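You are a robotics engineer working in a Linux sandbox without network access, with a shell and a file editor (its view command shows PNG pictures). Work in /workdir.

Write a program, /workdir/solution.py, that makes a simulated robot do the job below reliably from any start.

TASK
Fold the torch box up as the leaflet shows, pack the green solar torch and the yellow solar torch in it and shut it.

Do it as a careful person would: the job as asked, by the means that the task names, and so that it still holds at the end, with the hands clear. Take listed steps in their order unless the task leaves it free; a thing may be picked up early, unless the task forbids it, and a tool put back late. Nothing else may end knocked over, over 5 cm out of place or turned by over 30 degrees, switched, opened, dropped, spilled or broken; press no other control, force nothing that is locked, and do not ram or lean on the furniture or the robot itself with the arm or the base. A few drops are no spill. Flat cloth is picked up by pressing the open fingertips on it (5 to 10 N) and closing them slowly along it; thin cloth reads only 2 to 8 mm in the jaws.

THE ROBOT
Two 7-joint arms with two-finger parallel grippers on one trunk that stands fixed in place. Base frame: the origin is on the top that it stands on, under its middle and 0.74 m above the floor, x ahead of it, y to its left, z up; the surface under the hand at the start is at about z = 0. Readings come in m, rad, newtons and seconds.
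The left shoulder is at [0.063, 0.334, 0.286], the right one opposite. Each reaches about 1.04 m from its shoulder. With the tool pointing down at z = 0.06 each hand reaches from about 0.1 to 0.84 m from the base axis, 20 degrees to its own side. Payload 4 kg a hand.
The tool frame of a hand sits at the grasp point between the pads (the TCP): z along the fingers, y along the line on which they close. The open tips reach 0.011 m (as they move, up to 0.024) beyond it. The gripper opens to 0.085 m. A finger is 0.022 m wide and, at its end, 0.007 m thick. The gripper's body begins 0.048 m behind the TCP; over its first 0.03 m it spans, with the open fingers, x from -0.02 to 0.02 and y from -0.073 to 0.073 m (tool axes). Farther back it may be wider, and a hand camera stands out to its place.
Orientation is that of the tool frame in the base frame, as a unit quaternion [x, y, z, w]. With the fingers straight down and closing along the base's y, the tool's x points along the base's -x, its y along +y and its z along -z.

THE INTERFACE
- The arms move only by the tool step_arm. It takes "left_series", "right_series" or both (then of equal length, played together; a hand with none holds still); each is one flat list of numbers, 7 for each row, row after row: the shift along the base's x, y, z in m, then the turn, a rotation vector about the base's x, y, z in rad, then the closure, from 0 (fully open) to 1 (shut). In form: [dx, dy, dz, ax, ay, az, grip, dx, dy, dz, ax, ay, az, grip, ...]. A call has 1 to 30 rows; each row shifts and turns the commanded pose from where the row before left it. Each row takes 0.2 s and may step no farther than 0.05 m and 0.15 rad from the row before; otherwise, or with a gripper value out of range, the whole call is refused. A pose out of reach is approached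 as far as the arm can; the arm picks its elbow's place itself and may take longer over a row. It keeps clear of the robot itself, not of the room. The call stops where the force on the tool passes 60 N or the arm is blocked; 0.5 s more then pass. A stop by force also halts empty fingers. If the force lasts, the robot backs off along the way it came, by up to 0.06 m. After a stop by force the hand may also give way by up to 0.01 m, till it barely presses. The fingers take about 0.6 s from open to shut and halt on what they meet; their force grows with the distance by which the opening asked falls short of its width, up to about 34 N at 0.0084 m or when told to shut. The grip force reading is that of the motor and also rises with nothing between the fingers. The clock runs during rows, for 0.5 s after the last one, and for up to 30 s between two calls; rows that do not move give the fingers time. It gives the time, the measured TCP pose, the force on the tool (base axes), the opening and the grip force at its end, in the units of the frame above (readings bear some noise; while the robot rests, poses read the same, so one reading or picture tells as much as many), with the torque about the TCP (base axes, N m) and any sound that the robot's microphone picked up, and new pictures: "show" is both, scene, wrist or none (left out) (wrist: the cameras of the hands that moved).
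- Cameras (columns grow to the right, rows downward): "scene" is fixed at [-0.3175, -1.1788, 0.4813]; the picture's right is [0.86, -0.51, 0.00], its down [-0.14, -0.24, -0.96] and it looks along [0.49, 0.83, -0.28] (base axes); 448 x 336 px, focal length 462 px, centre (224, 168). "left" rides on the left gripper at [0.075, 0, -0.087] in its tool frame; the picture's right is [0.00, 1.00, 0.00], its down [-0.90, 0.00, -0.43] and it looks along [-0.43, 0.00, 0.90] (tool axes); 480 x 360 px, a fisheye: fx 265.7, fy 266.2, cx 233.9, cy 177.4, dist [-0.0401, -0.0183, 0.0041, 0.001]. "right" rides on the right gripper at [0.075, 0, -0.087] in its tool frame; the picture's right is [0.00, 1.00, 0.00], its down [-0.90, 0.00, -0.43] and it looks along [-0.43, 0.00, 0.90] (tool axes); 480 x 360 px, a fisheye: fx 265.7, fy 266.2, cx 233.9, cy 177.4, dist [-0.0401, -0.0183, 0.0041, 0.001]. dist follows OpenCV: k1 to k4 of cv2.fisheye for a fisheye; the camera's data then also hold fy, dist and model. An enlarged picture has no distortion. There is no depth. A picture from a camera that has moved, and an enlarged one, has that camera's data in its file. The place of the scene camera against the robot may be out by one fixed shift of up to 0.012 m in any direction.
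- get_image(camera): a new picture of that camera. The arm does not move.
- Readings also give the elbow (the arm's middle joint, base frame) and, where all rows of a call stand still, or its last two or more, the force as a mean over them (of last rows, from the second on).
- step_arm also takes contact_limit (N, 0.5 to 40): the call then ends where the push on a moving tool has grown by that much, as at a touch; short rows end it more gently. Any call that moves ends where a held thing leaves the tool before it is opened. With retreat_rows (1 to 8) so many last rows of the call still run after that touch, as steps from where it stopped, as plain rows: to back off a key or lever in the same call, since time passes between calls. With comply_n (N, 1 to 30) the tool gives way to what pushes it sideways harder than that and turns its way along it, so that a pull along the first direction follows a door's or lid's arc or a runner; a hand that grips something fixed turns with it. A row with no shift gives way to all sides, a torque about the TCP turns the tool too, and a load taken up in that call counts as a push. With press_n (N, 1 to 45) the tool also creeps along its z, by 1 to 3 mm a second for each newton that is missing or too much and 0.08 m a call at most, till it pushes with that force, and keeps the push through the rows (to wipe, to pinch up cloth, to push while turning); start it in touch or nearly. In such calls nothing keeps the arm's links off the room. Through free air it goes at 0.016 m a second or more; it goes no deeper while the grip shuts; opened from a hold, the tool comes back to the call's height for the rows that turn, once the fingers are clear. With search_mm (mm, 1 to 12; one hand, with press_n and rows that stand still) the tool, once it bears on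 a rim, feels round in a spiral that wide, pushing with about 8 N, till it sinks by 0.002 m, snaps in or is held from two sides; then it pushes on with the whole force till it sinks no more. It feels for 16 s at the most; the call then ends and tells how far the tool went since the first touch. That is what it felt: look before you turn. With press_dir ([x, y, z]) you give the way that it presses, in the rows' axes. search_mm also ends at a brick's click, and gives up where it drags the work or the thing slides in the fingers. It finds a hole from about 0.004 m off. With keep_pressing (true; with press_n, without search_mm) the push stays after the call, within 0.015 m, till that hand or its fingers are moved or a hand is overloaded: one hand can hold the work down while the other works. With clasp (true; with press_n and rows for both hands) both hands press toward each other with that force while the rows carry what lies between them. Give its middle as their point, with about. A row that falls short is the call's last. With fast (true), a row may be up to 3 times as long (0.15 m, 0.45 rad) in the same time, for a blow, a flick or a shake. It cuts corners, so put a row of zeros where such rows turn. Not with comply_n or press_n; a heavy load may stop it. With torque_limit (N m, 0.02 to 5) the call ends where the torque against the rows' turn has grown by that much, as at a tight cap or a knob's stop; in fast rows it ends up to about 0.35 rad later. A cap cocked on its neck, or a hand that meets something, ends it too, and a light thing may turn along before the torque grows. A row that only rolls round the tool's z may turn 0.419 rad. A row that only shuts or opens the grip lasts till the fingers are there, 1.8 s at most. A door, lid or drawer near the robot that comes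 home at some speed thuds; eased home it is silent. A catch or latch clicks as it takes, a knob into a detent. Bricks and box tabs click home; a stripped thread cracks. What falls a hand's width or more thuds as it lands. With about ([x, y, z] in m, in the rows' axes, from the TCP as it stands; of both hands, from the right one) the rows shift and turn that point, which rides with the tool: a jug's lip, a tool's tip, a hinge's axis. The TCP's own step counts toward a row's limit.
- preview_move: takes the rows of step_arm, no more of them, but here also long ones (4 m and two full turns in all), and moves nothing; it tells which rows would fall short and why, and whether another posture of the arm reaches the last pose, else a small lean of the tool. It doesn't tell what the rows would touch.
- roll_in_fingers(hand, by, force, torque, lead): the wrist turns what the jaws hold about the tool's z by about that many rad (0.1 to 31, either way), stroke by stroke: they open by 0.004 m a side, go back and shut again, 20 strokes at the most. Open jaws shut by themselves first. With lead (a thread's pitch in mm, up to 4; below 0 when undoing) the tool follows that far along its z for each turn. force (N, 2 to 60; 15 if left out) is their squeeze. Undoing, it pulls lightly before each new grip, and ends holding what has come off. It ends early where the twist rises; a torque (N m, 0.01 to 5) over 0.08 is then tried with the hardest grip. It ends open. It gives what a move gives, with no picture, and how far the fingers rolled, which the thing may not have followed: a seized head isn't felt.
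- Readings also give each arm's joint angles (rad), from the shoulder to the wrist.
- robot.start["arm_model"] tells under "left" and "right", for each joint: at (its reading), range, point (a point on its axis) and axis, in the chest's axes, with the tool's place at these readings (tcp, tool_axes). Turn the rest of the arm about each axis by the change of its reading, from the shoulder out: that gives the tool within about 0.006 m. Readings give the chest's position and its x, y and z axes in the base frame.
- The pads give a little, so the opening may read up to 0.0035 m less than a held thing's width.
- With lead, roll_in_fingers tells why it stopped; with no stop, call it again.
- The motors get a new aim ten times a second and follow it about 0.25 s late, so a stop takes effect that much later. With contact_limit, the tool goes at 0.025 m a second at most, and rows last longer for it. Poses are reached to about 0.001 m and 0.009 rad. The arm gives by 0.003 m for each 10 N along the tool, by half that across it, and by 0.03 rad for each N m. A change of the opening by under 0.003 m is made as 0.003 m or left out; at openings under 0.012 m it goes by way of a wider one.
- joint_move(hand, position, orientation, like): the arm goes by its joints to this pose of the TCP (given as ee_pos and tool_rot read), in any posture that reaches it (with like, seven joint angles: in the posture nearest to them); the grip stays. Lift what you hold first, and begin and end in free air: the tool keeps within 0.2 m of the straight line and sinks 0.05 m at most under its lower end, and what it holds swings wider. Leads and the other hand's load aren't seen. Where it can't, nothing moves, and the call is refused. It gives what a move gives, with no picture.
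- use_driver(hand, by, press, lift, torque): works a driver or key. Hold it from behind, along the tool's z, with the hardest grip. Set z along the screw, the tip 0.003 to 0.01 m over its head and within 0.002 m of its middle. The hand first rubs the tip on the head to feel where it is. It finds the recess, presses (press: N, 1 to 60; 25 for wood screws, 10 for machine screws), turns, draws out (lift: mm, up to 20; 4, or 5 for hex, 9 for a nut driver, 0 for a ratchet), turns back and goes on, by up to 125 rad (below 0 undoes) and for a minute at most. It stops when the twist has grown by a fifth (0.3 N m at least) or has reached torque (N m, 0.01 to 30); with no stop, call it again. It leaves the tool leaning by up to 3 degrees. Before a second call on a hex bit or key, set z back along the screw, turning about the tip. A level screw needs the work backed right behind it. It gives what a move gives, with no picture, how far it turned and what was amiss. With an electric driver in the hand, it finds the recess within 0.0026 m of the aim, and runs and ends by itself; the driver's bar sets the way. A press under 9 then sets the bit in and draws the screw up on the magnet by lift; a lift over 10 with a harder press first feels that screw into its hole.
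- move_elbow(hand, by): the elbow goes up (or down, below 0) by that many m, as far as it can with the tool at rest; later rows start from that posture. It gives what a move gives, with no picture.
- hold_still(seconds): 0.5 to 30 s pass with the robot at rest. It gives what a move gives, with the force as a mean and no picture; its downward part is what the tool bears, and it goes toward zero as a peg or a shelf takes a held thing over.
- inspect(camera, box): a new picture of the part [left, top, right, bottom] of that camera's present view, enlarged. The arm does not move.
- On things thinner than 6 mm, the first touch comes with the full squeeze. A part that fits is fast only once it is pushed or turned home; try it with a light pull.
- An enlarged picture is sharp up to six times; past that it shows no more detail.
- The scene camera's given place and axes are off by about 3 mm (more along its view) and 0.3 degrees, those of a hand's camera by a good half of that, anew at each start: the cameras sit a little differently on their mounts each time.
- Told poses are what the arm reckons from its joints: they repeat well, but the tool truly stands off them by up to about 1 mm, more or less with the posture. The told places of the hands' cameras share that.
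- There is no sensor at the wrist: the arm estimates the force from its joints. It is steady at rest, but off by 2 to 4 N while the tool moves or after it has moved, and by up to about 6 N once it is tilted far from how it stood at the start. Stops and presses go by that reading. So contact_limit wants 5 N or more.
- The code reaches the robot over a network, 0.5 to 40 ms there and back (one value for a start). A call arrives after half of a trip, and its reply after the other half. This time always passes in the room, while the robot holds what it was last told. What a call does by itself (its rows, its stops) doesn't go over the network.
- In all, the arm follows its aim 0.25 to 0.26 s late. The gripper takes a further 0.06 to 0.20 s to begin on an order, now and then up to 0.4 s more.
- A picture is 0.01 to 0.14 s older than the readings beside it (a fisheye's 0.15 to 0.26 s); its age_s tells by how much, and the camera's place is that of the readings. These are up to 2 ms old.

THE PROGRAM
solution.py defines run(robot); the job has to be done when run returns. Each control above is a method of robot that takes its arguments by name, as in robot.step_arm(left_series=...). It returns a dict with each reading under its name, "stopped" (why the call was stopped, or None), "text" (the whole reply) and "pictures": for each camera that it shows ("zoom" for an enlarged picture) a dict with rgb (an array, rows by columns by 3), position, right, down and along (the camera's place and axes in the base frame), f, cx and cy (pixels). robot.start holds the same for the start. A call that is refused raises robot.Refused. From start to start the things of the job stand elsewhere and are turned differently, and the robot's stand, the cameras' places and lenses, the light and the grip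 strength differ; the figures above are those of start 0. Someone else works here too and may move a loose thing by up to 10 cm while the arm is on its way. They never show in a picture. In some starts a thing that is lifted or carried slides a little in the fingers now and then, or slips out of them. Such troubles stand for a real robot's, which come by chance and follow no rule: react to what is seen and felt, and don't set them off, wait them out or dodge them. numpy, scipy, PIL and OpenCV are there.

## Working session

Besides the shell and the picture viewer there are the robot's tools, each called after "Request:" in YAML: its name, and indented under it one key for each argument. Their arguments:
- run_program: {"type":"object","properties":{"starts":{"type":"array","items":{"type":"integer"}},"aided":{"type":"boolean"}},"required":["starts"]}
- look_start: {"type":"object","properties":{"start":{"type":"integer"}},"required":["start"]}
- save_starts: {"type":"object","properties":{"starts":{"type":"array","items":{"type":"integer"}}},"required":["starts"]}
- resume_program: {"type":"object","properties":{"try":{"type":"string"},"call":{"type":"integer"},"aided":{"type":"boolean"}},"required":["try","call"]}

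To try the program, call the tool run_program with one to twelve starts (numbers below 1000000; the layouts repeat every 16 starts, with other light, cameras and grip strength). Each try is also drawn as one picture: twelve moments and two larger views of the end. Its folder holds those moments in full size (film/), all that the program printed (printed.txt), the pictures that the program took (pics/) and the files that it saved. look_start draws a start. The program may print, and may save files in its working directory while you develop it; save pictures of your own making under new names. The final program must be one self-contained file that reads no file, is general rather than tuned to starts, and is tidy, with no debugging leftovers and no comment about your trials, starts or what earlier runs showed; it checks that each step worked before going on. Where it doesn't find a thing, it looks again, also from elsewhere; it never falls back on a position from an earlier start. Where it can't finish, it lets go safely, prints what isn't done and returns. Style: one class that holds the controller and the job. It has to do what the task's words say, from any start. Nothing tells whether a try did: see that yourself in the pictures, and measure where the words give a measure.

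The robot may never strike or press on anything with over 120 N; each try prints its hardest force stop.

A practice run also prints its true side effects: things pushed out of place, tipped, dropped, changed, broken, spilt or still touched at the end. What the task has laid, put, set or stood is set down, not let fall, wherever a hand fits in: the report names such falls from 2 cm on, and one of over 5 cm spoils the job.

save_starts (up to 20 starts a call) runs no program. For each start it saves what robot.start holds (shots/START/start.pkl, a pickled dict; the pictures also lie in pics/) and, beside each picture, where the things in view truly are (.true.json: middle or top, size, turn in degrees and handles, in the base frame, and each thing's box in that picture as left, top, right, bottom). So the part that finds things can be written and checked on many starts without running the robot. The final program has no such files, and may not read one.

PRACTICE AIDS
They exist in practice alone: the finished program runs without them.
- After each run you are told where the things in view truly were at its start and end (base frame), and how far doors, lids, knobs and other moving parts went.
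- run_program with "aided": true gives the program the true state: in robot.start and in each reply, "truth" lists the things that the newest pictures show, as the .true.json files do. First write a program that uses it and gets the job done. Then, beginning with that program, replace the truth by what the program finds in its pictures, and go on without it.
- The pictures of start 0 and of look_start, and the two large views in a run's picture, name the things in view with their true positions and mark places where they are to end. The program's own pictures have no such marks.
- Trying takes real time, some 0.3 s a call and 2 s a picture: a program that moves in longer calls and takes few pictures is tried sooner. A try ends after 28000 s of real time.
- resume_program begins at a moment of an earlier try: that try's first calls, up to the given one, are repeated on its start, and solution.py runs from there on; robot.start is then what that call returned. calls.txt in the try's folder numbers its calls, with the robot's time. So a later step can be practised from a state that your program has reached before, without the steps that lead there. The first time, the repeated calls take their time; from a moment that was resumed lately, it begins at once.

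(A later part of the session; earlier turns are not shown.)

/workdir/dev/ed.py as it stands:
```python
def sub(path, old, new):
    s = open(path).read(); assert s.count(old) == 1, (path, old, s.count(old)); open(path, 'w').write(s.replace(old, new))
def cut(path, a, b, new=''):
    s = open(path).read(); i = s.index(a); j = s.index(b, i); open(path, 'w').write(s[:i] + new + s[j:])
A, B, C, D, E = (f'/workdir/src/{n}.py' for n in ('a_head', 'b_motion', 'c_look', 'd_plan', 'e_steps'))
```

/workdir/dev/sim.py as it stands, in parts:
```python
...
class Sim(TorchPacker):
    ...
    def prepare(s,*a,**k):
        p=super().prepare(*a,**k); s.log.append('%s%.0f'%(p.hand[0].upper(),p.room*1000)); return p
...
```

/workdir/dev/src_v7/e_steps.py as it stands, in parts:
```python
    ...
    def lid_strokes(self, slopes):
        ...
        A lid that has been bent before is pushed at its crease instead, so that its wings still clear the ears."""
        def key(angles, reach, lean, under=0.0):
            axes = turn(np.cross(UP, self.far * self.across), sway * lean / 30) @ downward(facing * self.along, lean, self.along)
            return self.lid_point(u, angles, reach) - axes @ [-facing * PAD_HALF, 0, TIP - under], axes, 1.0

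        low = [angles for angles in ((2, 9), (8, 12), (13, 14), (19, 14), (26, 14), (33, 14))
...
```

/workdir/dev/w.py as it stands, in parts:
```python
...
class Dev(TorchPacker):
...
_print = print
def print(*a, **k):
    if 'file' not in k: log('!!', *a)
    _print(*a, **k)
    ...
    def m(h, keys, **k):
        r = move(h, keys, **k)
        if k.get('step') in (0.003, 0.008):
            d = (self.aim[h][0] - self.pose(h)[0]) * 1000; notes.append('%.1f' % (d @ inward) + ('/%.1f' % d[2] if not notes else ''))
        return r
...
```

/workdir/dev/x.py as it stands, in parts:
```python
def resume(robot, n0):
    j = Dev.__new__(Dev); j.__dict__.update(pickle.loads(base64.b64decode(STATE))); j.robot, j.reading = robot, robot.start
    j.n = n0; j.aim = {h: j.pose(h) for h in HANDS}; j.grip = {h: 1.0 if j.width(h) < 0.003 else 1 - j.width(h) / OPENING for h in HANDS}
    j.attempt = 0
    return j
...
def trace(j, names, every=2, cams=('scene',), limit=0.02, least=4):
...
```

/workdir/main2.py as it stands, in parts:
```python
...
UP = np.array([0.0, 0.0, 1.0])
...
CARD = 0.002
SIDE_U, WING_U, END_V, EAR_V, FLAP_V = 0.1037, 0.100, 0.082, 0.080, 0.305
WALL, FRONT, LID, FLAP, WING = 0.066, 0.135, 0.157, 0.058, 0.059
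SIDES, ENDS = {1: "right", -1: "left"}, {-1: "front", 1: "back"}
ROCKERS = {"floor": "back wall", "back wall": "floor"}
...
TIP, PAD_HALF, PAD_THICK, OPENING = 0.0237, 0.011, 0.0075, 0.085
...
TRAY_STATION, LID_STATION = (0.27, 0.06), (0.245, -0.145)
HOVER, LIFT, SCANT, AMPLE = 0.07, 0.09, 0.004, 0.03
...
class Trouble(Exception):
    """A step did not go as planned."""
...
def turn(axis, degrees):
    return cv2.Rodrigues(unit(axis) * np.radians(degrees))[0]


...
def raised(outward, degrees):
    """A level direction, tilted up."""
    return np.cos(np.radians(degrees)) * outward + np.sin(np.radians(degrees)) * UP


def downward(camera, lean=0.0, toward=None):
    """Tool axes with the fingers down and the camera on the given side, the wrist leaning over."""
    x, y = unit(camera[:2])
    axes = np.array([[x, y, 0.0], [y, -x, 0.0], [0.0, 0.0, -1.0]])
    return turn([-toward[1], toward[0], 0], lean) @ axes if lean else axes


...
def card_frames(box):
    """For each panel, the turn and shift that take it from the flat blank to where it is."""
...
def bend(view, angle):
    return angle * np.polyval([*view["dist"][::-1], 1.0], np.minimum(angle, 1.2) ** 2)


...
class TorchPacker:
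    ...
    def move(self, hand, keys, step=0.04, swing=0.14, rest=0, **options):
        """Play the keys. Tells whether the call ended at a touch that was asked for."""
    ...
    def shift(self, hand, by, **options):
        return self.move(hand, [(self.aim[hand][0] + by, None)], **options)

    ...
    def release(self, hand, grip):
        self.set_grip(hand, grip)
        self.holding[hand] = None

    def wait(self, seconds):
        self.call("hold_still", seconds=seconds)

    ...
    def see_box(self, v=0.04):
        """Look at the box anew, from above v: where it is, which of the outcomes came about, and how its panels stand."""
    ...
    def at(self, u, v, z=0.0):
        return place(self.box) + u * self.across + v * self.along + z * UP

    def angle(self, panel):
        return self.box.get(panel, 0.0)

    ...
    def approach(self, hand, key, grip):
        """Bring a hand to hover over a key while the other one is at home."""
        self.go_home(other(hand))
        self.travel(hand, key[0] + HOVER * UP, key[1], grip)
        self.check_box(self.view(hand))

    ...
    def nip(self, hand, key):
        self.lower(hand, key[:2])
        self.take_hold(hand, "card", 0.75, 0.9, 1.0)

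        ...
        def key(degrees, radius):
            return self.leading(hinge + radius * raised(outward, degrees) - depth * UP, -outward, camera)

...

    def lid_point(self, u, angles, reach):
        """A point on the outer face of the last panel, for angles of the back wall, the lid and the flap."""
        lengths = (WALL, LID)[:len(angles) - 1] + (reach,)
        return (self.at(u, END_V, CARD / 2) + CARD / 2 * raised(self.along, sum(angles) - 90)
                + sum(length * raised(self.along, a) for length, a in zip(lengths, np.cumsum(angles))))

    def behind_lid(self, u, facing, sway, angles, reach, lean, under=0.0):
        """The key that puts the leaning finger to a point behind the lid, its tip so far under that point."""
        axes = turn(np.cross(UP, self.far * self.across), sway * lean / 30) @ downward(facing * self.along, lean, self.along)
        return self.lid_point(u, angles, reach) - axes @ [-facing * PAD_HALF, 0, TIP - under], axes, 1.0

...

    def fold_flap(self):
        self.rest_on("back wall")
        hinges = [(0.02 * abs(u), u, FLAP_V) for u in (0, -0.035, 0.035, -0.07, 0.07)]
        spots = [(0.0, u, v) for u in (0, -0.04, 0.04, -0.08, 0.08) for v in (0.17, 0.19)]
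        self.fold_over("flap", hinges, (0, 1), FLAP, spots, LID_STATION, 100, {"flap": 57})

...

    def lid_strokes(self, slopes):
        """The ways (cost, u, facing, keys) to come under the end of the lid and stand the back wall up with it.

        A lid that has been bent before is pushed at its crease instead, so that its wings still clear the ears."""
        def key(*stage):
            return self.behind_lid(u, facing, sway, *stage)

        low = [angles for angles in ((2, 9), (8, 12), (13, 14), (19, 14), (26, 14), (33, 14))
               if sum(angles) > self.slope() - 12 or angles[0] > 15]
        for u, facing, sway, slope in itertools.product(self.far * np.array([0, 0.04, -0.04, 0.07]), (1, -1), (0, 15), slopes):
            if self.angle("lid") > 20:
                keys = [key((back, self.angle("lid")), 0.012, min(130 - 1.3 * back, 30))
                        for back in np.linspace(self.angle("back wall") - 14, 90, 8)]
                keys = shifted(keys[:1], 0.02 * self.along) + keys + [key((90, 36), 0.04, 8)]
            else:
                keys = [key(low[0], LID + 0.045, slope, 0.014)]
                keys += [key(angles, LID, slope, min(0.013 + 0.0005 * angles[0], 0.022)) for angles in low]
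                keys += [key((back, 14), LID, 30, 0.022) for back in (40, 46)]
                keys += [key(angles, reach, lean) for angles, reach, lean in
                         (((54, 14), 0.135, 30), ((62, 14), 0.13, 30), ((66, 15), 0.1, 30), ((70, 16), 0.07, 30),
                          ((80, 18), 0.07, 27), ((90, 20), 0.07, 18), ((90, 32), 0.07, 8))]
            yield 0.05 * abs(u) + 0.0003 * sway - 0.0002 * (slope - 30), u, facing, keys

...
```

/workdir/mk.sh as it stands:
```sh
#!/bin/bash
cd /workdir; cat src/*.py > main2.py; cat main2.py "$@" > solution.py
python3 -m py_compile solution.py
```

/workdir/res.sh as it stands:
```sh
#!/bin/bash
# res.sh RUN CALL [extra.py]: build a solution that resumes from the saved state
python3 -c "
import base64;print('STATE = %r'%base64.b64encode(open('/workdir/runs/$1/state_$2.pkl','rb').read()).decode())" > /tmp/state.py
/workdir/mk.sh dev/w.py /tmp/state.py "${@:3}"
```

Request:
resume_program:
  try: "102_start209"
  call: 324
  aided: true

```text
start 209: the program ran to its end; ended at 752 s after 60 calls; force stops 0; side effects: none; picture: runs/103_start209/film.png
truly, at the start (base frame, m): torch box middle [0.193, -0.121, 0.001], turned -166.0 degrees; green solar torch middle [0.118, -0.633, 0.024], turned 122.0 degrees; torch box inside top [0.194, -0.122, 0.002], turned -166.0 degrees; yellow solar torch middle [0.211, 0.136, 0.024], turned 68.0 degrees; torch box left front ear middle [0.298, 0.019, 0.001], turned to -0.0 degrees (shut 90.0, open 0.0); torch box left side middle [0.326, -0.087, 0.001], turned to 0.0 degrees (shut 90.0, open 0.0); solar lid middle [0.117, -0.95, 0.005], turned 90.0 degrees; mirror cone middle [-0.013, -0.95, 0.009], turned 90.0 degrees; torch box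 left back ear middle [0.352, -0.193, 0.001], turned to 0.0 degrees (shut 90.0, open 0.0); torch box front wall middle [0.164, -0.009, 0.001], turned to -0.0 degrees (shut 90.0, open 0.0); torch box wall top middle [0.156, 0.025, 0.001], turned to -0.0 degrees (shut 90.0, open 0.0); torch box inner wall middle [0.147, 0.059, 0.001], turned to -0.0 degrees (shut 90.0, open 0.0); lantern globe middle [-0.013, -1.07, 0.03], turned 90.0 degrees; torch box back wall middle [0.222, -0.233, 0.001], turned to -0.0 degrees (shut 90.0, open 0.0); torch box left lid wing middle [0.373, -0.313, 0.001], turned to 0.0 degrees (shut 90.0, open 0.0); torch box right front ear middle [0.034, -0.049, 0.001], turned to -0.0 degrees (shut 90.0, open 0.0)
truly, at the end (base frame, m): torch box middle [0.274, -0.058, 0.001], turned -175.0 degrees; green solar torch middle [0.118, -0.633, 0.024], turned 122.0 degrees; torch box inside top [0.274, -0.06, 0.002], turned -175.0 degrees; yellow solar torch middle [0.24, -0.66, 0.024], turned -45.0 degrees; torch box left back ear middle [0.355, -0.133, 0.034], turned to 86.5 degrees (shut 90.0, open 0.0); torch box right back ear middle [0.207, -0.147, 0.034], turned to 84.9 degrees (shut 90.0, open 0.0); torch box lid flap middle [0.302, -0.382, 0.059], turned to 15.8 degrees (shut 90.0, open 0.0); torch box lid middle [0.293, -0.282, 0.024], turned to 13.6 degrees (shut 90.0, open 0.0); torch box left side middle [0.377, -0.05, 0.034], turned to 89.9 degrees (shut 90.0, open 0.0); torch box back wall middle [0.284, -0.173, 0.002], turned to 1.7 degrees (shut 90.0, open 0.0); torch box left lid wing middle [0.419, -0.275, 0.025], turned to -0.0 degrees (shut 90.0, open 0.0); torch box wall top middle [0.267, 0.021, 0.067], turned to 87.1 degrees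 (shut 90.0, open 0.0); torch box right side middle [0.171, -0.067, 0.034], turned to 89.1 degrees (shut 90.0, open 0.0); torch box inner wall middle [0.268, 0.018, 0.035], turned to 92.3 degrees (shut 90.0, open 0.0); torch box right lid wing middle [0.168, -0.296, 0.025], turned to 0.2 degrees (shut 90.0, open 0.0); torch box right front ear middle [0.193, 0.015, 0.034], turned to 89.6 degrees (shut 90.0, open 0.0)
truly, parts that move: torch box left front ear turns from 90 (shut) to 0 (open) degrees: -0 at the start, -55.6 to 148.9 on the way, 89.6 at the end; torch box left side turns from 90 (shut) to 0 (open) degrees: 0 at the start, 0 to 157 on the way, 89.9 at the end; torch box left back ear turns from 90 (shut) to 0 (open) degrees: 0 at the start, -55.5 to 148.9 on the way, 86.5 at the end; torch box front wall turns from 90 (shut) to 0 (open) degrees: -0 at the start, -0 to 90.4 on the way, 89.6 at the end; torch box wall top turns from 90 (shut) to 0 (open) degrees: -0 at the start, -0 to 100.8 on the way, 87.1 at the end; torch box inner wall turns from 90 (shut) to 0 (open) degrees: -0 at the start, -1.6 to 106.8 on the way, 92.3 at the end; torch box back wall turns from 90 (shut) to 0 (open) degrees: -0 at the start, -0.4 to 31.4 on the way, 1.7 at the end; torch box left lid wing turns from 90 (shut) to 0 (open) degrees: 0 at the start, 0 to 0 on the way, -0 at the end
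hand right camera along 0.9999999999989998 axes last [-0.    -0.5   -0.866] offset [0.    0.002 0.   ]
#344 k0 [0.0, -0.0, 14.8] loc [-35.  386.   25.6] F [ 1.  0. -0.] w 0.0 g 24.3 clicks 2
#346 k1 [0.0, -0.0, 14.8] loc [-35.  374.1  25.8] F [-0. -1.  0.] w 0.0 g 24.2 clicks 2
#348 k2 [0.0, -0.0, 25.8] loc [-36.3 371.8  32.2] F [ 1. -4. -0.] w 0.0 g 19.8 clicks 2
#350 k3 [1.6, 4.0, 24.9] loc [-35.4 367.3  43.8] F [ 0. -1. -1.] w 0.0 g 20.0 clicks 2
#352 k4 [3.5, 4.4, 20.1] loc [-35.9 366.2  46.9] F [-0. -1. -1.] w 0.0 g 20.3 clicks 2
#354 k5 [6.2, 6.3, 19.8] loc [-35.2 361.4  66.1] F [ 0. -0. -1.] w 0.0 g 19.6 clicks 2
#356 k6 [10.7, 9.7, 21.1] loc [-35.6 349.1  99.8] F [ 1. -1. -1.] w 0.0 g 20.7 clicks 2
#358 k7 [14.3, 13.8, 23.0] loc [-35.9 333.2 131.6] F [ 0. -1. -2.] w 0.0 g 19.7 clicks 2
#360 k8 [20.1, 16.3, 23.5] loc [-36.2 312.4 163. ] F [-0. -1. -1.] w 0.0 g 20.2 clicks 2
#362 k9 [24.8, 21.6, 21.9] loc [-35.9 287.6 192.4] F [ 0. -0. -1.] w 0.0 g 19.8 clicks 2
#364 k10 [27.2, 31.0, 21.5] loc [-35.7 254.7 221.5] F [ 0.  0. -2.] w 0.0 g 19.8 clicks 2
#366 k11 [28.8, 41.0, 21.1] loc [-35.3 216.8 244.1] F [ 1. -2. -0.] w 0.0 g 20.6 clicks 2
#368 k12 [31.4, 49.6, 20.7] loc [-35.8 175.2 260. ] F [-0. -0. -1.] w 0.0 g 19.6 clicks 2
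#370 k13 [30.1, 59.7, 20.4] loc [-35.5 132.  268. ] F [ 0. -1.  0.] w 0.0 g 19.8 clicks 2
#372 k14 [1.6, 13.6, None] loc [-35.   87.2 269.1] F [-0. -2. -1.] w 0.0 g 24.3 clicks 2
#374 k15 [1.6, 13.6, None] loc [-35.5  43.2 262. ] F [ 0.  0. -0.] w 0.0 g 24.2 clicks 2
```

```bash
cd /workdir; mkdir -p dev/src_v8a; cp src/*.py dev/src_v8a/
PYTHONPATH=dev python3 - <<'EOF'
from ed import *
cut(E, "    def behind_lid(self", "    def fold_flap(self", '''    def tip_tray(self, angle, back=()):
        """Take the empty tray by a side and tip it about its back crease to an angle, and then back through the given ones."""
        def strokes():
            frames = [card_frames({**self.box, "floor": a})["floor"] for a in angles]
            found = []
            for side, facing, extra in itertools.product(SIDES, (1, -1), (0, 12, -12, -22)):
                lean = angles.mean() + extra
                point, tool = [side * SIDE_U, 0.001 * (lean - 33), 0.057], downward(np.array([0, facing, 0]), lean, [0, -1])
                keys = [(origin + axes @ point + 0.00003 * a * UP, axes @ tool, 1.0) for a, (axes, origin) in zip(angles, frames)]
                if facing * (lean - 26) > 0 or lean < 26:
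                    found.append((0.0001 * abs(extra), keys, keys))
            return found

        angles = np.linspace(self.angle("floor"), angle, 13)
        plan = self.prepare(strokes, None, [{"floor": a, "back wall": 0} for a in angles[::2]], LID_STATION)
        hand, keys = plan.hand, plan.stroke
        self.approach(hand, keys[0], 0.55)
        self.nip(hand, keys[0])
        self.move(hand, keys, step=0.015, swing=0.07)
        if back:
            self.wait(7)
            self.move(hand, keys[:3:-1], step=0.015, swing=0.07)
        self.release(hand, 0.65)
        self.shift(hand, HOVER * UP, step=0.02)
        self.see_box(0.1)

    def raise_back_wall(self):
        """Stand the tray up on its back wall, which the table keeps flat, so that no other crease takes the bend."""
        self.outcomes = [{"floor": 30, "back wall": 0}]
        self.tip_tray(93, True)

''')
EOF
cat dev/sim.py | head -80
```

```text
"""kinematic dry run of the whole job: python3 dev/sim.py 0 1 2 ..."""
import pickle, sys, time
sys.path.insert(0,'/workdir')
import main2 as M
from main2 import *
np.set_printoptions(precision=3, suppress=True, linewidth=200)
M.settle=lambda views,kind,shape,starts,*a: dict(starts[0])
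M.fit_torch=lambda v,t:dict(t); M.slide_in_fingers=lambda *a:np.zeros(3); M.has_moved=lambda *a:False; M.agreement=lambda *a:(1,1e5); M.overlap=M.strays=lambda *a:0; M.fit_card=lambda v,b,*a:(b,None)
W=pickle.load(open('/workdir/dev/worlds.pkl','rb'))
class Sim(TorchPacker):
    verbose=0
    def __init__(s,n,change=None):
        class R: start=pickle.load(open(f'/workdir/shots/{n}/start.pkl','rb'))
        super().__init__(R); s.reading=dict(s.reading); w=pickle.loads(pickle.dumps(W[n])); s.log=[]; s.t=0; s.low=1; s.n=n
        for h in HANDS:
            p=R.start['pictures'][h]; pos,ax=s.pose(h)
            s.camera[h]=dict(position=(p['position']-pos)@ax,axes=ax.T@np.column_stack([p['right'],p['down'],p['along']]),centre=np.array([p['cx'],p['cy']]),focal=np.array([p['f'],p['fy']]),dist=list(p['dist']))
            s.put(h,*s.home(h)); s.aim[h]=s.pose(h); s.grip[h]=1.0
        s.box,s.torches=w['box'],w['torches']
        tab={0:(0.293,-0.15),3:(0.293,-0.05),14:(0.293,-0.05),7:(-0.04,-0.2),4:(0.013,0.145),1:(0.012,-0.2),5:(0.013,-0.15),2:(0.013,-0.2),6:(0.013,-0.15),8:(-0.14,0.094)}.get(n,(0.06,-0.2))
        s.table=dict(x=tab[0],y=tab[1],yaw=0)
        s.set_leaflet(w['leaflet'] or (dict(x=-0.176,y=0.094,yaw=90) if n==8 else dict(x=s.table['x']-0.1,y=s.table['y']-0.06,yaw=90)))
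        if change: change(s)
    def set_leaflet(s,l):
        f=leaflet_faces(l); s.leaflet=cKDTree(covering(f,12)); s.footprint=specks(f[0][::2]*[1,1,0])
    def put(s,h,p,a,g):
        s.reading.update({h+'_ee_pos':p,h+'_tool_rot':Rotation.from_matrix(a).as_quat(),h+'_grip_width':max((1-g)*OPENING,0.04*isinstance(s.holding[h],tuple)),h+'_elbow':s.posture(h,p,a)[0],h+'_ft_force':[0,0,15],h+'_joint angles':[0]*7})
    def call(s,name,**a):
        if name=='step_arm':
            for h in HANDS:
                for r in np.reshape(a.get(h+'_series',[]),(-1,7)):
                    assert np.linalg.norm(r[:3])<=0.05 and np.linalg.norm(r[3:6])<=0.15
                    p,ax=s.pose(h); k=(p+r[:3],Rotation.from_rotvec(r[3:6]).as_matrix()@ax,r[6]); s.put(h,*k); s.t+=0.2
                    f,sl=s.shape(h,[k]); s.low=min(s.low,sl[0],gap(f[0],s.standing(other(h))))
            s.t+=0.5
        return dict(stopped=None,text='')
    def view(s,h): return dict(hand=h,axes=s.pose(h)[1]@s.camera[h]['axes'])
    def see_torches(s): pass
    def pin(s,plan,*a): h=other(plan.hand); s.approach(h,plan.pin,1.0); s.lower(h,plan.pin[:2])
    def pry_up(s,h,approach,lift,release,bite):
        s.travel(h,approach[0][0]+0.01*UP,*approach[0][1:]); s.move(h,approach+lift+release); return np.zeros(3)
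    def push(s,k,h,p): super().push(k,h,p); s.log.append('PUSH'+h[0]+'(%.3f,%.3f,%.0f)'%(s.box['x'],s.box['y'],wrap(s.box['yaw'])))
    def drag(s,k,h,*a): super().drag(k,h,*a); s.log.append('DRAG'+h[0]+'(%.3f,%.3f,%.0f)'%(s.box['x'],s.box['y'],wrap(s.box['yaw'])))
    def carry(s,t,plan,fl): super().carry(t,plan,fl); s.log.append('%s%s(%.2f,%.2f)%d/%d:%.0f'%('PACK' if fl else 'PARK',plan.hand[0],t['x'],t['y'],*plan.stroke[0][1:],plan.room*1000))
    def prepare(s,*a,**k):
        p=super().prepare(*a,**k); s.log.append('%s%.0f'%(p.hand[0].upper(),p.room*1000)); return p
    def go(s):
        t=time.time()
        try:
            for st in list(s.steps())[1:]:
                t0=time.time(); s.low=1
                st[2]()
                if not st[1]() and ('side' in st[0] or 'pack' in st[0]): st[2]()
                if s.verbose: print(st[0],s.log,'%.0fs'%(time.time()-t0),flush=True); s.log=[]
                if s.low<0.003: s.log.append('LOW%.0f'%(s.low*1000))
                if time.time()-t0>15: s.log.append('[%.0fs]'%(time.time()-t0))
        except Trouble as e: s.log.append('TROUBLE %s: %s'%(st[0],e))
        print(s.n,' '.join(s.log),'| sim %.0f s cpu %.0f s'%(s.t,time.time()-t),flush=True)
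if __name__=='__main__':
    Sim.verbose='v' in sys.argv
    for n in sys.argv[1:]:
        if n!='v': Sim(int(n)).go()
```

```bash
cd /workdir; PYTHONPATH=dev python3 - <<'EOF'
from ed import *
cut(E, "    def tip_tray(self", "    def fold_flap(self", '''    def tip_tray(self, farthest, last):
        """Take the empty tray by a side, tip it about its back crease to one angle to the table, and let it go at another."""
        def strokes():
            frames, found = [card_frames({**self.box, "floor": a})["floor"] for a in angles], []
            for side, facing, extra in itertools.product(SIDES, (1, -1), (0, 12, -12, -22)):
                lean = angles.mean() + extra
                point, tool = [side * SIDE_U, 0.001 * (lean - 33), 0.057], downward(np.array([0, facing, 0]), lean, [0, -1])
                keys = [(origin + axes @ point + 0.00003 * a * UP, axes @ tool, 1.0) for a, (axes, origin) in zip(angles, frames)]
                found += [(0.0001 * abs(extra), keys, keys)] if facing > 0 or lean < 26 else []
            return found

        angles, bend = np.linspace(self.angle("floor"), farthest, 13), sum(map(self.angle, ROCKERS))
        plan = self.prepare(strokes, None, [{"floor": a, "back wall": max(bend - a, 0)} for a in angles[::2]], LID_STATION)
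        hand, keys = plan.hand, plan.stroke
        self.approach(hand, keys[0], 0.55)
        self.nip(hand, keys[0])
        self.outcomes = [{"floor": last, "back wall": 0} if last > 8 else {"floor": 0, "back wall": bend + 4}]
        self.move(hand, keys, step=0.015, swing=0.07)
        if last != farthest:
            self.wait(7)
            self.move(hand, [key for a, key in zip(angles, keys) if a >= last][::-1], step=0.015, swing=0.07)
        self.release(hand, 0.65)
        self.shift(hand, HOVER * UP, step=0.02)
        self.see_box(0.1)

    def raise_back_wall(self):
        """Stand the tray up on its back wall: the table keeps that and the lid flat, so no other crease takes the bend."""
        self.tip_tray(93, 30)

    def rest_on(self, panel):
        """Rock the empty box about its back crease till the floor, or the back wall with the lid, lies on the table."""
        if self.angle(panel) > 8:
            angle = 3 if panel == "floor" else self.angle(panel) - 3
            self.tip_tray(angle, angle)
        if self.angle(panel) > 8:
            raise Trouble(f"the box does not rest on its {panel}")

''')
cut(E, "    def lid_point(self", "    def tip_tray(self")
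sub(E, '''    def lid_strokes(self, slopes):''', '''    def lid_point(self, u, angles, reach):
        """A point on the outer face of the last panel, for angles of the back wall, the lid and the flap."""
        lengths = (WALL, LID)[:len(angles) - 1] + (reach,)
        return (self.at(u, END_V, CARD / 2) + CARD / 2 * raised(self.along, sum(angles) - 90)
                + sum(length * raised(self.along, a) for length, a in zip(lengths, np.cumsum(angles))))

    def lid_strokes(self, slopes):''')
sub(E, '''        def key(*stage):
            return self.behind_lid(u, facing, sway, *stage)
''', '''        def key(angles, reach, lean, under=0.0):
            axes = turn(np.cross(UP, self.far * self.across), sway * lean / 30) @ downward(facing * self.along, lean, self.along)
            return self.lid_point(u, angles, reach) - axes @ [-facing * PAD_HALF, 0, TIP - under], axes, 1.0
''')
EOF
./mk.sh dev/w.py; export OMP_NUM_THREADS=1 OPENBLAS_NUM_THREADS=1; (python3 dev/sim.py 0 1 2 3 4 5 6 7 > /tmp/s1.txt 2>&1 & python3 dev/sim.py 8 9 10 11 12 13 14 15 > /tmp/s2.txt 2>&1; wait); cat /tmp/s1.txt /tmp/s2.txt | sed -E 's/PARK[lr]\([^)]*\)[-0-9\/:]*/P/g' | cut -c1-520
```

```text
0 R29 P DRAGl(0.240,0.060,0) R22 L30 DRAGr(0.255,0.030,0) R30 R19 L30 DRAGr(0.255,0.060,0) R20 L22 L30 L30 DRAGl(0.245,-0.145,0) R25 L30 R22 PACKl(0.24,-0.16)0/0:30 PACKr(0.24,-0.10)15/0:18 R22 | sim 724 s cpu 46 s
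1 P R30 DRAGl(0.270,-0.060,-180) L27 R30 L13 L30 R24 L23 R30 R30 R30 DRAGr(0.245,0.145,-180) L28 L30 L22 PACKr(0.24,0.16)0/0:30 PACKr(0.24,0.10)0/0:30 L22 | sim 709 s cpu 30 s
2 P R30 P DRAGl(0.270,-0.060,-180) L27 R30 L13 L30 R24 L23 R30 R30 R30 DRAGr(0.245,0.145,-180) L28 L30 L22 PACKr(0.24,0.16)0/0:30 PACKr(0.24,0.10)0/0:30 L22 | sim 737 s cpu 42 s
3 P R30 P DRAGl(0.255,0.060,0) R24 L30 DRAGl(0.255,0.030,0) R30 R29 L30 DRAGl(0.270,0.060,0) R23 L30 L30 L30 DRAGl(0.245,-0.145,0) R28 L30 R22 PACKl(0.24,-0.16)0/0:30 PACKr(0.24,-0.10)0/0:30 R22 | sim 755 s cpu 45 s
4 L14 P DRAGr(0.270,-0.060,-180) L27 R30 L13 L30 R24 L23 R30 R30 R30 DRAGr(0.245,0.145,-180) L28 L30 L22 PACKl(0.24,0.16)15/0:30 PACKl(0.24,0.10)-15/0:30 L22 | sim 677 s cpu 23 s
5 P R30 L19 DRAGl(0.270,-0.060,-180) R30 L13 L30 R24 P L23 R30 R30 R30 DRAGr(0.245,0.145,-180) L28 L30 L22 PACKr(0.24,0.16)0/0:30 PACKr(0.24,0.10)0/0:30 L22 | sim 714 s cpu 31 s
6 P R30 DRAGl(0.270,-0.060,-180) L27 R30 L13 L30 R24 L23 R30 R30 R30 DRAGr(0.245,0.145,-180) L28 L30 L22 PACKr(0.24,0.16)0/0:30 PACKr(0.24,0.10)0/0:30 L22 | sim 707 s cpu 26 s
7 L26 DRAGl(0.255,-0.060,-180) L21 R30 DRAGl(0.270,-0.030,-180) L30 L30 R30 L19 R29 R30 R30 DRAGl(0.245,0.145,-180) L28 L30 L22 PACKr(0.24,0.16)0/0:30 PACKr(0.24,0.10)0/0:30 L22 | sim 755 s cpu 25 s
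8 P PUSHr(0.026,0.215,-179) PUSHl(0.074,0.232,179) R10 P DRAGr(0.074,-0.168,-133) DRAGl(0.165,-0.060,48) L30 [26s] DRAGl(0.105,-0.060,-120) DRAGl(0.165,0.060,132) L25 [17s] DRAGl(0.145,-0.165,-24) DRAGl(0.165,-0.060,48) R25 [22s] DRAGr(0.165,0.150,48) R22 [18s] R22 LOW2 L19 DRAGr(0.170,-0.145,24) R30 DRAGl(0.155,-0.145,-12) L30 DRAGl(0.140,-0.145,-12) R20 L28 L30 DRAGl(0.125,-0.145,-48) L27 PACKl(0.11,-0.16)0/0:30 [16s] PACKl(0.16,-0.12)0/0:30 L27 | sim 1190 s cpu 148 s
9 P R30 L26 R30 DRAGl(0.285,-0.060,-180) L21 L30 R30 L23 R30 R30 R30 DRAGr(0.245,0.145,-180) L28 L30 L22 PACKr(0.24,0.16)0/0:30 PACKr(0.24,0.10)0/0:30 L22 | sim 687 s cpu 25 s
10 P R30 L19 P DRAGl(0.270,-0.060,-180) R30 L13 L30 R24 L23 R30 R30 R30 DRAGr(0.245,0.145,-180) L28 L30 L22 PACKr(0.24,0.16)0/0:30 PACKr(0.24,0.10)0/0:30 L22 | sim 734 s cpu 31 s
11 R30 L21 DRAGl(0.270,-0.060,-180) R30 L13 L30 R24 L23 R30 R30 R30 DRAGr(0.245,0.145,-180) L28 TROUBLE pack the first torch: there is no place to lay a torch aside | sim 499 s cpu 23 s
12 L30 L20 R29 DRAGl(0.285,-0.060,-180) L21 L30 R30 P L23 R30 R30 R30 DRAGr(0.245,0.145,-180) L28 L30 L22 PACKr(0.24,0.16)0/0:30 PACKr(0.24,0.10)0/0:30 L22 | sim 688 s cpu 24 s
13 P R30 L29 P DRAGl(0.270,-0.060,-180) R30 L13 L30 R24 L23 R30 R30 R30 DRAGr(0.245,0.145,-180) L28 L30 L22 PACKr(0.24,0.16)0/0:30 PACKr(0.24,0.10)0/0:30 L22 | sim 729 s cpu 31 s
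14 P L28 P DRAGl(0.225,0.060,0) R23 L30 DRAGl(0.210,0.030,0) R21 R30 DRAGl(0.240,0.030,0) L23 DRAGl(0.255,0.090,0) R22 L25 L30 L30 DRAGl(0.230,-0.145,0) R27 L25 R25 PACKl(0.23,-0.16)0/0:30 PACKr(0.23,-0.10)0/0:30 R25 | sim 746 s cpu 51 s
15 R30 P DRAGl(0.270,-0.060,-180) L27 R30 L13 L30 R24 L23 R30 R30 R30 DRAGr(0.245,0.145,-180) L28 L30 L22 PACKr(0.24,0.16)15/0:12 PACKr(0.24,0.10)0/0:30 L22 | sim 696 s cpu 34 s
```

```bash
cd /workdir; cat > /tmp/e.py <<'EOF'
def run(robot):
    j = resume(robot, 324)
    trace(j, ['back wall', 'lid', 'flap', 'left side', 'right side'], every=2)
    j.raise_back_wall()
    _print(j.box)
    del j.move
    j.fold_flap()
    _print(j.box)
EOF
./res.sh 102_start209 324 dev/x.py /tmp/e.py
```

```text
(no output)
```

Request:
resume_program:
  try: "102_start209"
  call: 324
  aided: true

```text
start 209: the program ran to its end; ended at 799 s after 82 calls; force stops 0; side effects: none; picture: runs/104_start209/film.png
truly, at the start (base frame, m): torch box middle [0.193, -0.121, 0.001], turned -166.0 degrees; green solar torch middle [0.118, -0.633, 0.024], turned 122.0 degrees; torch box inside top [0.194, -0.122, 0.002], turned -166.0 degrees; yellow solar torch middle [0.211, 0.136, 0.024], turned 68.0 degrees; torch box left front ear middle [0.298, 0.019, 0.001], turned to -0.0 degrees (shut 90.0, open 0.0); torch box left side middle [0.326, -0.087, 0.001], turned to 0.0 degrees (shut 90.0, open 0.0); solar lid middle [0.117, -0.95, 0.005], turned 90.0 degrees; mirror cone middle [-0.013, -0.95, 0.009], turned 90.0 degrees; torch box left back ear middle [0.352, -0.193, 0.001], turned to 0.0 degrees (shut 90.0, open 0.0); torch box front wall middle [0.164, -0.009, 0.001], turned to -0.0 degrees (shut 90.0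, open 0.0); torch box wall top middle [0.156, 0.025, 0.001], turned to -0.0 degrees (shut 90.0, open 0.0); torch box inner wall middle [0.147, 0.059, 0.001], turned to -0.0 degrees (shut 90.0, open 0.0); lantern globe middle [-0.013, -1.07, 0.03], turned 90.0 degrees; torch box back wall middle [0.222, -0.233, 0.001], turned to -0.0 degrees (shut 90.0, open 0.0); torch box left lid wing middle [0.373, -0.313, 0.001], turned to 0.0 degrees (shut 90.0, open 0.0); torch box right front ear middle [0.034, -0.049, 0.001], turned to -0.0 degrees (shut 90.0, open 0.0)
truly, at the end (base frame, m): torch box middle [0.273, -0.067, 0.042], turned -174.0 degrees; green solar torch middle [0.118, -0.633, 0.024], turned 122.0 degrees; torch box inside top [0.273, -0.069, 0.042], turned -174.0 degrees; yellow solar torch middle [0.24, -0.66, 0.024], turned -45.0 degrees; torch box wall top middle [0.268, -0.031, 0.139], turned to 87.1 degrees (shut 90.0, open 0.0); torch box right back ear middle [0.208, -0.163, 0.03], turned to 85.5 degrees (shut 90.0, open 0.0); torch box right side middle [0.171, -0.095, 0.07], turned to 89.1 degrees (shut 90.0, open 0.0); torch box lid middle [0.297, -0.282, 0.001], turned to -0.9 degrees (shut 90.0, open 0.0); torch box inner wall middle [0.267, -0.017, 0.109], turned to 92.3 degrees (shut 90.0, open 0.0); torch box left back ear middle [0.356, -0.145, 0.03], turned to 87.0 degrees (shut 90.0, open 0.0); torch box lid flap middle [0.307, -0.376, 0.025], turned to 56.4 degrees (shut 90.0, open 0.0); torch box front wall middle [0.266, -0.013, 0.111], turned to 89.6 degrees (shut 90.0, open 0.0); torch box back wall middle [0.284, -0.171, 0.001], turned to 30.2 degrees (shut 90.0, open 0.0); torch box left side middle [0.377, -0.072, 0.07],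 turned to 90.3 degrees (shut 90.0, open 0.0); torch box right lid wing middle [0.172, -0.3, 0.002], turned to 0.3 degrees (shut 90.0, open 0.0); torch box left lid wing middle [0.422, -0.272, 0.001], turned to -0.0 degrees (shut 90.0, open 0.0)
truly, parts that move: torch box left front ear turns from 90 (shut) to 0 (open) degrees: -0 at the start, -0 to -0 on the way, -0 at the end; torch box left side turns from 90 (shut) to 0 (open) degrees: 0 at the start, 0 to 90.4 on the way, 90.3 at the end; torch box left back ear turns from 90 (shut) to 0 (open) degrees: 0 at the start, 0 to 89.7 on the way, 87 at the end; torch box front wall turns from 90 (shut) to 0 (open) degrees: -0 at the start, -0 to 89.6 on the way, 89.6 at the end; torch box wall top turns from 90 (shut) to 0 (open) degrees: -0 at the start, -0 to 87.1 on the way, 87.1 at the end; torch box inner wall turns from 90 (shut) to 0 (open) degrees: -0 at the start, -0 to 92.3 on the way, 92.3 at the end; torch box back wall turns from 90 (shut) to 0 (open) degrees: -0 at the start, -0 to 90.1 on the way, 30.2 at the end; torch box left lid wing turns from 90 (shut) to 0 (open) degrees: 0 at the start, 0 to 0 on the way, -0 at the end
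 -0.] w 1.9 g 23.4 clicks 2
       box [-0.  8. 33.] 0 23
#345 k5 [37.2, 1.0, 0.1, 90.1, 89.0] loc [-104.6   65.5   89.6] F [1. 1. 0.] w 1.9 g 23.6 clicks 2
       box [-0. 19. 53.] 0 38
#347 k7 [52.2, 1.6, 0.1, 90.2, 89.0] loc [-104.3   89.4   92.1] F [ 2.  0. -1.] w 1.9 g 23.7 clicks 2
       box [ 0. 35. 69.] 0 54
#349 k9 [67.2, 2.1, 0.1, 90.2, 89.0] loc [-104.1  112.9   87.7] F [ 1.  1. -0.] w 1.9 g 23.6 clicks 2
       box [-0. 54. 80.] 0 69
#351 k11 [82.5, 2.2, 0.1, 90.4, 89.0] loc [-104.4  133.9   76.6] F [-1.  2.  1.] w 1.9 g 23.7 clicks 2
       box [-1. 75. 85.] 0 85
#353 k13 [89.9, 2.6, 0.1, 90.4, 89.0] loc [-104.8  144.    69.6] F [-1.  2.  1.] w 1.9 g 23.4 clicks 2
       box [-1. 86. 86.] 0 92
#356 k1 [82.9, 1.8, 0.1, 90.4, 89.1] loc [-104.4  134.5   76.2] F [ 0.  0. -0.] w 1.9 g 23.2 clicks 2
       box [-1. 75. 85.] 0 85
#358 k3 [67.9, 1.5, 0.1, 90.4, 89.1] loc [-104.3  112.9   87.2] F [ 1. -1. -3.] w 1.9 g 24.3 clicks 2
       box [-0. 54. 80.] 0 69
#360 k5 [54.0, 0.0, 0.1, 90.4, 89.1] loc [-104.2   89.9   91. ] F [ 2. -1. -2.] w 1.9 g 23.8 clicks 2
       box [ 0. 35. 68.] 0 54
#362 k7 [38.3, -0.1, 0.1, 90.4, 89.1] loc [-104.2   65.7   89.5] F [ 1. -2. -2.] w 1.9 g 23.6 clicks 2
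       box [-0. 20. 52.] 0 38
#364 k9 [31.3, -0.9, 0.1, 90.4, 89.1] loc [-104.5   53.3   86.9] F [ 0. -2. -0.] w 1.9 g 23.3 clicks 2
       box [-1. 13. 44.] 0 31
{'x': np.float64(0.27464867343804517), 'y': np.float64(-0.05832753710993292), 'yaw': np.float64(-174.67755252885303), 'floor': np.float64(29.103314631336268), 'left side': np.float64(90.07305681746601), 'left front ear': np.float64(84.94961435794852), 'left back ear': np.float64(85.4883708160802), 'right side': np.float64(89.05194779385639), 'right front ear': np.float64(87.3473599074049), 'right back ear': np.float64(82.86387774506268), 'front wall': np.float64(88.91891345969621), 'wall top': 90.0, 'inner wall': 90.0, 'back wall': 0}
{'x': np.float64(0.2724584410295078), 'y': np.float64(-0.056256923932026685), 'yaw': np.float64(-173.69032378379805), 'floor': np.float64(29.475203362087903), 'left side': np.float64(90.26026186711685), 'left front ear': np.float64(84.94961435794852), 'left back ear': np.float64(85.4883708160802), 'right side': np.float64(89.00081392560858), 'right front ear': np.float64(87.3473599074049), 'right back ear': np.float64(82.86387774506268), 'front wall': np.float64(89.34216248374399), 'wall top': 90.0, 'inner wall': 90.0, 'back wall': 0, 'flap': np.float64(55.81677168829263)}
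```

```bash
cd /workdir; grep -v -e twisted -e pry runs/102_start216/log.txt | tail -42 | cut -c1-220; ls runs/102_start216 runs/102_start216/film; sed -n 825,875p runs/102_start216/calls.txt | cut -c1-200; ls runs/102_start216/pics | tail -50 | tr '\n' ' '
```

```text
  #421 see1 (0.165,-0.007,71.2) rs=88/None rbe=87/None lfe=-28/None ag 0.982 st 0.000 F9
355-421 fold the right back ear in: r26 tries 1 t=900
  #469 see1 (0.164,-0.008,71.0) rbe=89/None lfe=87/None ag 0.982 st 0.000 F12
421-469 fold the left front ear in: r18 tries 1 t=993
   [491] pin 7N lean 25
  #520 see1 (0.166,-0.006,71.4) rs=90/None rfe=87/None lfe=90/None ag 0.985 st 0.000 F9
469-520 fold the right front ear in: r30 tries 1 t=1099
   [561] heard: click, click
  #572 see1 (0.166,-0.008,71.3) fw=89/None wt=90/None iw=90/None rfe=90/None ag 0.975 st 0.000 F18
520-572 roll the front wall into its slots: r14 tries 1 t=1210
  #586 see1 (0.141,-0.085,-24.0)  ag 0.976 st 0.000 F3
  #625 see1 (0.142,-0.085,-24.0) bw=31/None flap=14/None ag 0.990 st 0.000 F22
572-625 raise the back wall: l16 tries 1 t=1350
  #649 see1 (0.171,-0.115,-0.2) bw=29/None flap=16/None ag 0.988 st 0.000 F4
  #658 see1 (0.172,-0.116,-0.5) floor=28/None bw=0/None ag 0.984 st 0.000 F3
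  #675 see1 (0.157,-0.144,-12.1) flap=20/None ag 0.982 st 0.000 F3
  #714 see1 (0.158,-0.143,-12.2) flap=57/None ag 0.982 st 0.000 F14
625-714 crease the flap: l30 tries 1 t=1545
  #731 see1 (0.155,-0.145,-12.1) floor=24/None flap=55/None ag 0.988 st 0.000 F3
  #768 see1 (0.157,-0.146,-12.2) floor=26/None lw=92/None ag 0.993 st 0.000 F22
714-768 crease the left wing: r18 tries 1 t=1670
  #802 see1 (0.156,-0.146,-12.1) flap=57/None rw=93/None ag 0.984 st 0.000 F15
768-802 crease the right wing: l29 tries 1 t=1746
  #814 see1 (0.155,-0.147,-11.8) floor=0/None bw=26/None ag 0.986 st 0.000 F2
  #828 see1 (0.124,-0.145,-47.7) bw=24/None lid=2/None ag 0.987 st 0.000 F3
  #839 grasp left w=42.8 [0.16  0.575 0.029] None
   [846] stop: stopped in row 1 (left hand): the force on the tool changed by as much as was asked; the commanded pose now li
!! While trying to pack the first torch: something is in the way of the left hand.
   [853] stop: stopped in row 3 (left hand): the force on the tool changed by as much as was asked; the commanded pose now li
   [854] heard: thud
  #861 see1 (0.112,-0.294,-41.6) lid=4/None lw=89/None ag 0.926 st 0.067 F36
  #875 torches [array([  0.161,   0.594, -89.2  ]), array([  0.045,   0.485, 139.5  ])] []
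!! While trying to pack the first torch: the box is not where it was.
  #899 see1 (0.132,-0.272,-43.7) flap=60/None rw=87/None lw=91/None ag 0.937 st 0.112 F4
  #914 torches [array([  0.16 ,   0.595, -90.8  ]), array([  0.044,   0.486, 140.3  ])] []
   [919] heard: thud
!! While trying to pack the first torch: the box does not look as it should.
!! While trying to pack the first torch: the box does not look as it should.
!! While trying to pack the first torch: the box does not look as it should.
!! While trying to pack the first torch: the box does not look as it should.
802-1053 pack the first torch: l27 tries 6 t=2335
!! Not done: the robot could not pack the first torch, and the steps after that are left.
runs/102_start216:
calls.txt
film
film.png
log.txt
pics
printed.txt
solution.py
state_215.pkl
state_270.pkl
state_355.pkl
state_421.pkl
state_45.pkl
state_469.pkl
state_520.pkl
state_572.pkl
state_6.pkl
state_625.pkl
state_714.pkl
state_768.pkl
state_802.pkl

runs/102_start216/film:
00_0s.png
01_56s.png
02_137s.png
03_219s.png
04_344s.png
05_540s.png
06_860s.png
07_1060s.png
08_1318s.png
09_1626s.png
10_2004s.png
11_2353s.png
825 1814.2 s step_arm
826 1817.8 s step_arm
827 1818.7 s step_arm
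828 1818.8 s get_image
829 1822.5 s step_arm
830 1824.7 s step_arm
831 1826.4 s step_arm
832 1828.5 s step_arm
833 1830.3 s move_elbow
834 1831.7 s step_arm
835 1832.5 s move_elbow
836 1833.4 s step_arm
837 1833.5 s get_image
838 1837.8 s step_arm
839 1839.7 s step_arm
840 1840.6 s step_arm
841 1846.2 s step_arm
842 1848.5 s step_arm
843 1850.6 s step_arm
844 1854.3 s step_arm
845 1855.8 s move_elbow
846 1857.0 s step_arm
847 1863.9 s step_arm
848 1865.6 s step_arm
849 1867.7 s step_arm
850 1870.3 s step_arm
851 1872.1 s move_elbow
852 1872.8 s step_arm
853 1876.0 s step_arm
854 1877.3 s step_arm
855 1878.6 s step_arm
856 1881.4 s step_arm
857 1885.7 s step_arm
858 1888.0 s step_arm
859 1890.1 s step_arm
860 1891.1 s step_arm
861 1891.1 s get_image
862 1894.6 s step_arm
863 1898.1 s step_arm
864 1901.2 s step_arm
865 1904.6 s step_arm
866 1905.5 s step_arm
867 1905.6 s get_image
868 1909.9 s step_arm
869 1910.8 s step_arm
870 1910.8 s get_image
871 1917.5 s step_arm
872 1922.5 s step_arm
873 1924.6 s step_arm
874 1925.5 s step_arm
875 1925.5 s get_image
733_left.json 733_left.png 749_right.json 749_right.png 773_left.json 773_left.png 779_left.json 779_left.png 790_left.json 790_left.png 795_left.json 795_left.png 828_right.json 828_right.png 832_right.json 832_right.png 863_left.json 863_left.png 868_left.json 868_left.png 875_left.json 875_left.png 881_left.json 881_left.png 890_left.json 890_left.png 899_left.json 899_left.png 923_right.json 923_right.png 930_left.json 930_left.png 933_left.json 933_left.png 938_right.json 938_right.png 951_left.json 951_left.png 962_right.json 962_right.png 968_left.json 968_left.png 973_left.json 973_left.png 978_right.json 978_right.png 988_left.json 988_left.png 997_left.json 997_left.png 
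```

```bash
cd /workdir; cat > solution.py <<'EOF'
def run(robot):
    for k in ('left_ee_pos','left_tool_rot','left_joint angles','left_elbow','left_ft_force','right_ee_pos','left_grip_width'): print(k, robot.start[k])
    robot.get_image(camera='scene'); robot.get_image(camera='left')
    r = robot.move_elbow(hand='left', by=0.3)
    for k in ('left_ee_pos','left_tool_rot','left_joint angles','left_elbow','left_ft_force'): print(k, r[k])
    robot.get_image(camera='scene')
EOF
```

```text
(no output)
```

Request:
resume_program:
  try: "102_start216"
  call: 844
  aided: true

```text
start 216: the program ran to its end; ended at 1856 s after 4 calls; force stops 0; side effects: twin box front is still touched; twin green is still touched; twin box lid is still touched; twin box does not stay where it was left; picture: runs/105_start216/film.png
truly, at the start (base frame, m): torch box middle [0.0, 0.175, 0.001], turned 172.0 degrees; green solar torch middle [0.046, -0.219, 0.024], turned 100.0 degrees; torch box inside top [0.0, 0.174, 0.002], turned 172.0 degrees; yellow solar torch middle [0.043, 0.488, 0.024], turned 50.0 degrees; torch box left back ear middle [0.12, 0.048, 0.001], turned to 0.0 degrees (shut 90.0, open 0.0); torch box left side middle [0.135, 0.156, 0.001], turned to 0.0 degrees (shut 90.0, open 0.0); torch box left lid wing middle [0.092, -0.071, 0.001], turned to 0.0 degrees (shut 90.0, open 0.0)
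truly, at the end (base frame, m): torch box middle [0.161, -0.236, 0.008], turned -44.0 degrees; green solar torch middle [0.101, -0.131, 0.18], turned 41.0 degrees; yellow solar torch middle [0.043, 0.488, 0.024], turned 50.0 degrees; torch box lid middle [0.189, -0.207, 0.142], turned to 46.3 degrees (shut 90.0, open 0.0); torch box lid flap middle [0.135, -0.263, 0.199], turned to 57.8 degrees (shut 90.0, open 0.0); torch box left side middle [0.084, -0.167, 0.041], turned to 89.2 degrees (shut 90.0, open 0.0); torch box back wall middle [0.22, -0.174, 0.048], turned to 77.6 degrees (shut 90.0, open 0.0); torch box wall top middle [0.103, -0.298, 0.067], turned to 86.8 degrees (shut 90.0, open 0.0); torch box inner wall middle [0.106, -0.294, 0.035], turned to 92.6 degrees (shut 90.0, open 0.0); torch box right lid wing middle [0.245, -0.292, 0.129], turned to 92.1 degrees (shut 90.0, open 0.0); torch box right side middle [0.234, -0.31, 0.041], turned to 90.4 degrees (shut 90.0, open 0.0); solar lid middle [-0.033, -0.65, 0.005], turned 90.0 degrees
truly, parts that move: torch box left back ear turns from 90 (shut) to 0 (open) degrees: 0 at the start, -56.8 to 152.5 on the way, 120.5 at the end; torch box left side turns from 90 (shut) to 0 (open) degrees: 0 at the start, 0 to 157.4 on the way, 89.2 at the end; torch box left lid wing turns from 90 (shut) to 0 (open) degrees: 0 at the start, 0 to 157.3 on the way, 89 at the end; torch box left front ear turns from 90 (shut) to 0 (open) degrees: -0 at the start, -56.9 to 152.7 on the way, 90.9 at the end; torch box inner wall turns from 90 (shut) to 0 (open) degrees: -0 at the start, -0 to 107.6 on the way, 92.6 at the end; torch box wall top turns from 90 (shut) to 0 (open) degrees: -0 at the start, -0.2 to 101.6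 on the way, 86.8 at the end; torch box front wall turns from 90 (shut) to 0 (open) degrees: -0 at the start, -0.5 to 90.4 on the way, 90.4 at the end; torch box back wall turns from 90 (shut) to 0 (open) degrees: -0 at the start, -3.5 to 90.4 on the way, 77.6 at the end
left_ee_pos [0.1034, -0.1291, 0.179]
left_tool_rot [0.904, -0.404, -0.119, -0.071]
left_joint angles [1.073, 0.738, -0.593, 1.37, 0.23, 1.368, -0.813]
left_elbow [0.1999, 0.0871, 0.599]
left_ft_force [5.9, 31.1, 17.5]
right_ee_pos [0.3037, -0.621, 0.2205]
left_grip_width 0.0428
left_ee_pos [0.1013, -0.1308, 0.1763]
left_tool_rot [0.904, -0.403, -0.12, -0.074]
left_joint angles [1.234, 0.691, -0.297, 1.368, 0.051, 1.354, -0.668]
left_elbow [0.1531, 0.0798, 0.6109]
left_ft_force [3.8, 30.7, 14.1]
```

```bash
cd /workdir; ls runs/105_start216/pics; python3 -c "
from PIL import Image; import glob
fs=sorted(glob.glob('runs/105_start216/pics/*.png'))+[glob.glob('runs/102_start216/pics/*_left.png')[0]][:0]
ims=[Image.open(f) for f in fs[-3:]]; W=sum(i.width for i in ims); m=Image.new('RGB',(W,360)); x=0
for i in ims: m.paste(i,(x,0)); x+=i.width
m.save('a.png'); print(fs)"
```

```text
908_scene.json
908_scene.png
909_left.json
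909_left.png
911_scene.json
911_scene.png
['runs/105_start216/pics/908_scene.png', 'runs/105_start216/pics/909_left.png', 'runs/105_start216/pics/911_scene.png']
```

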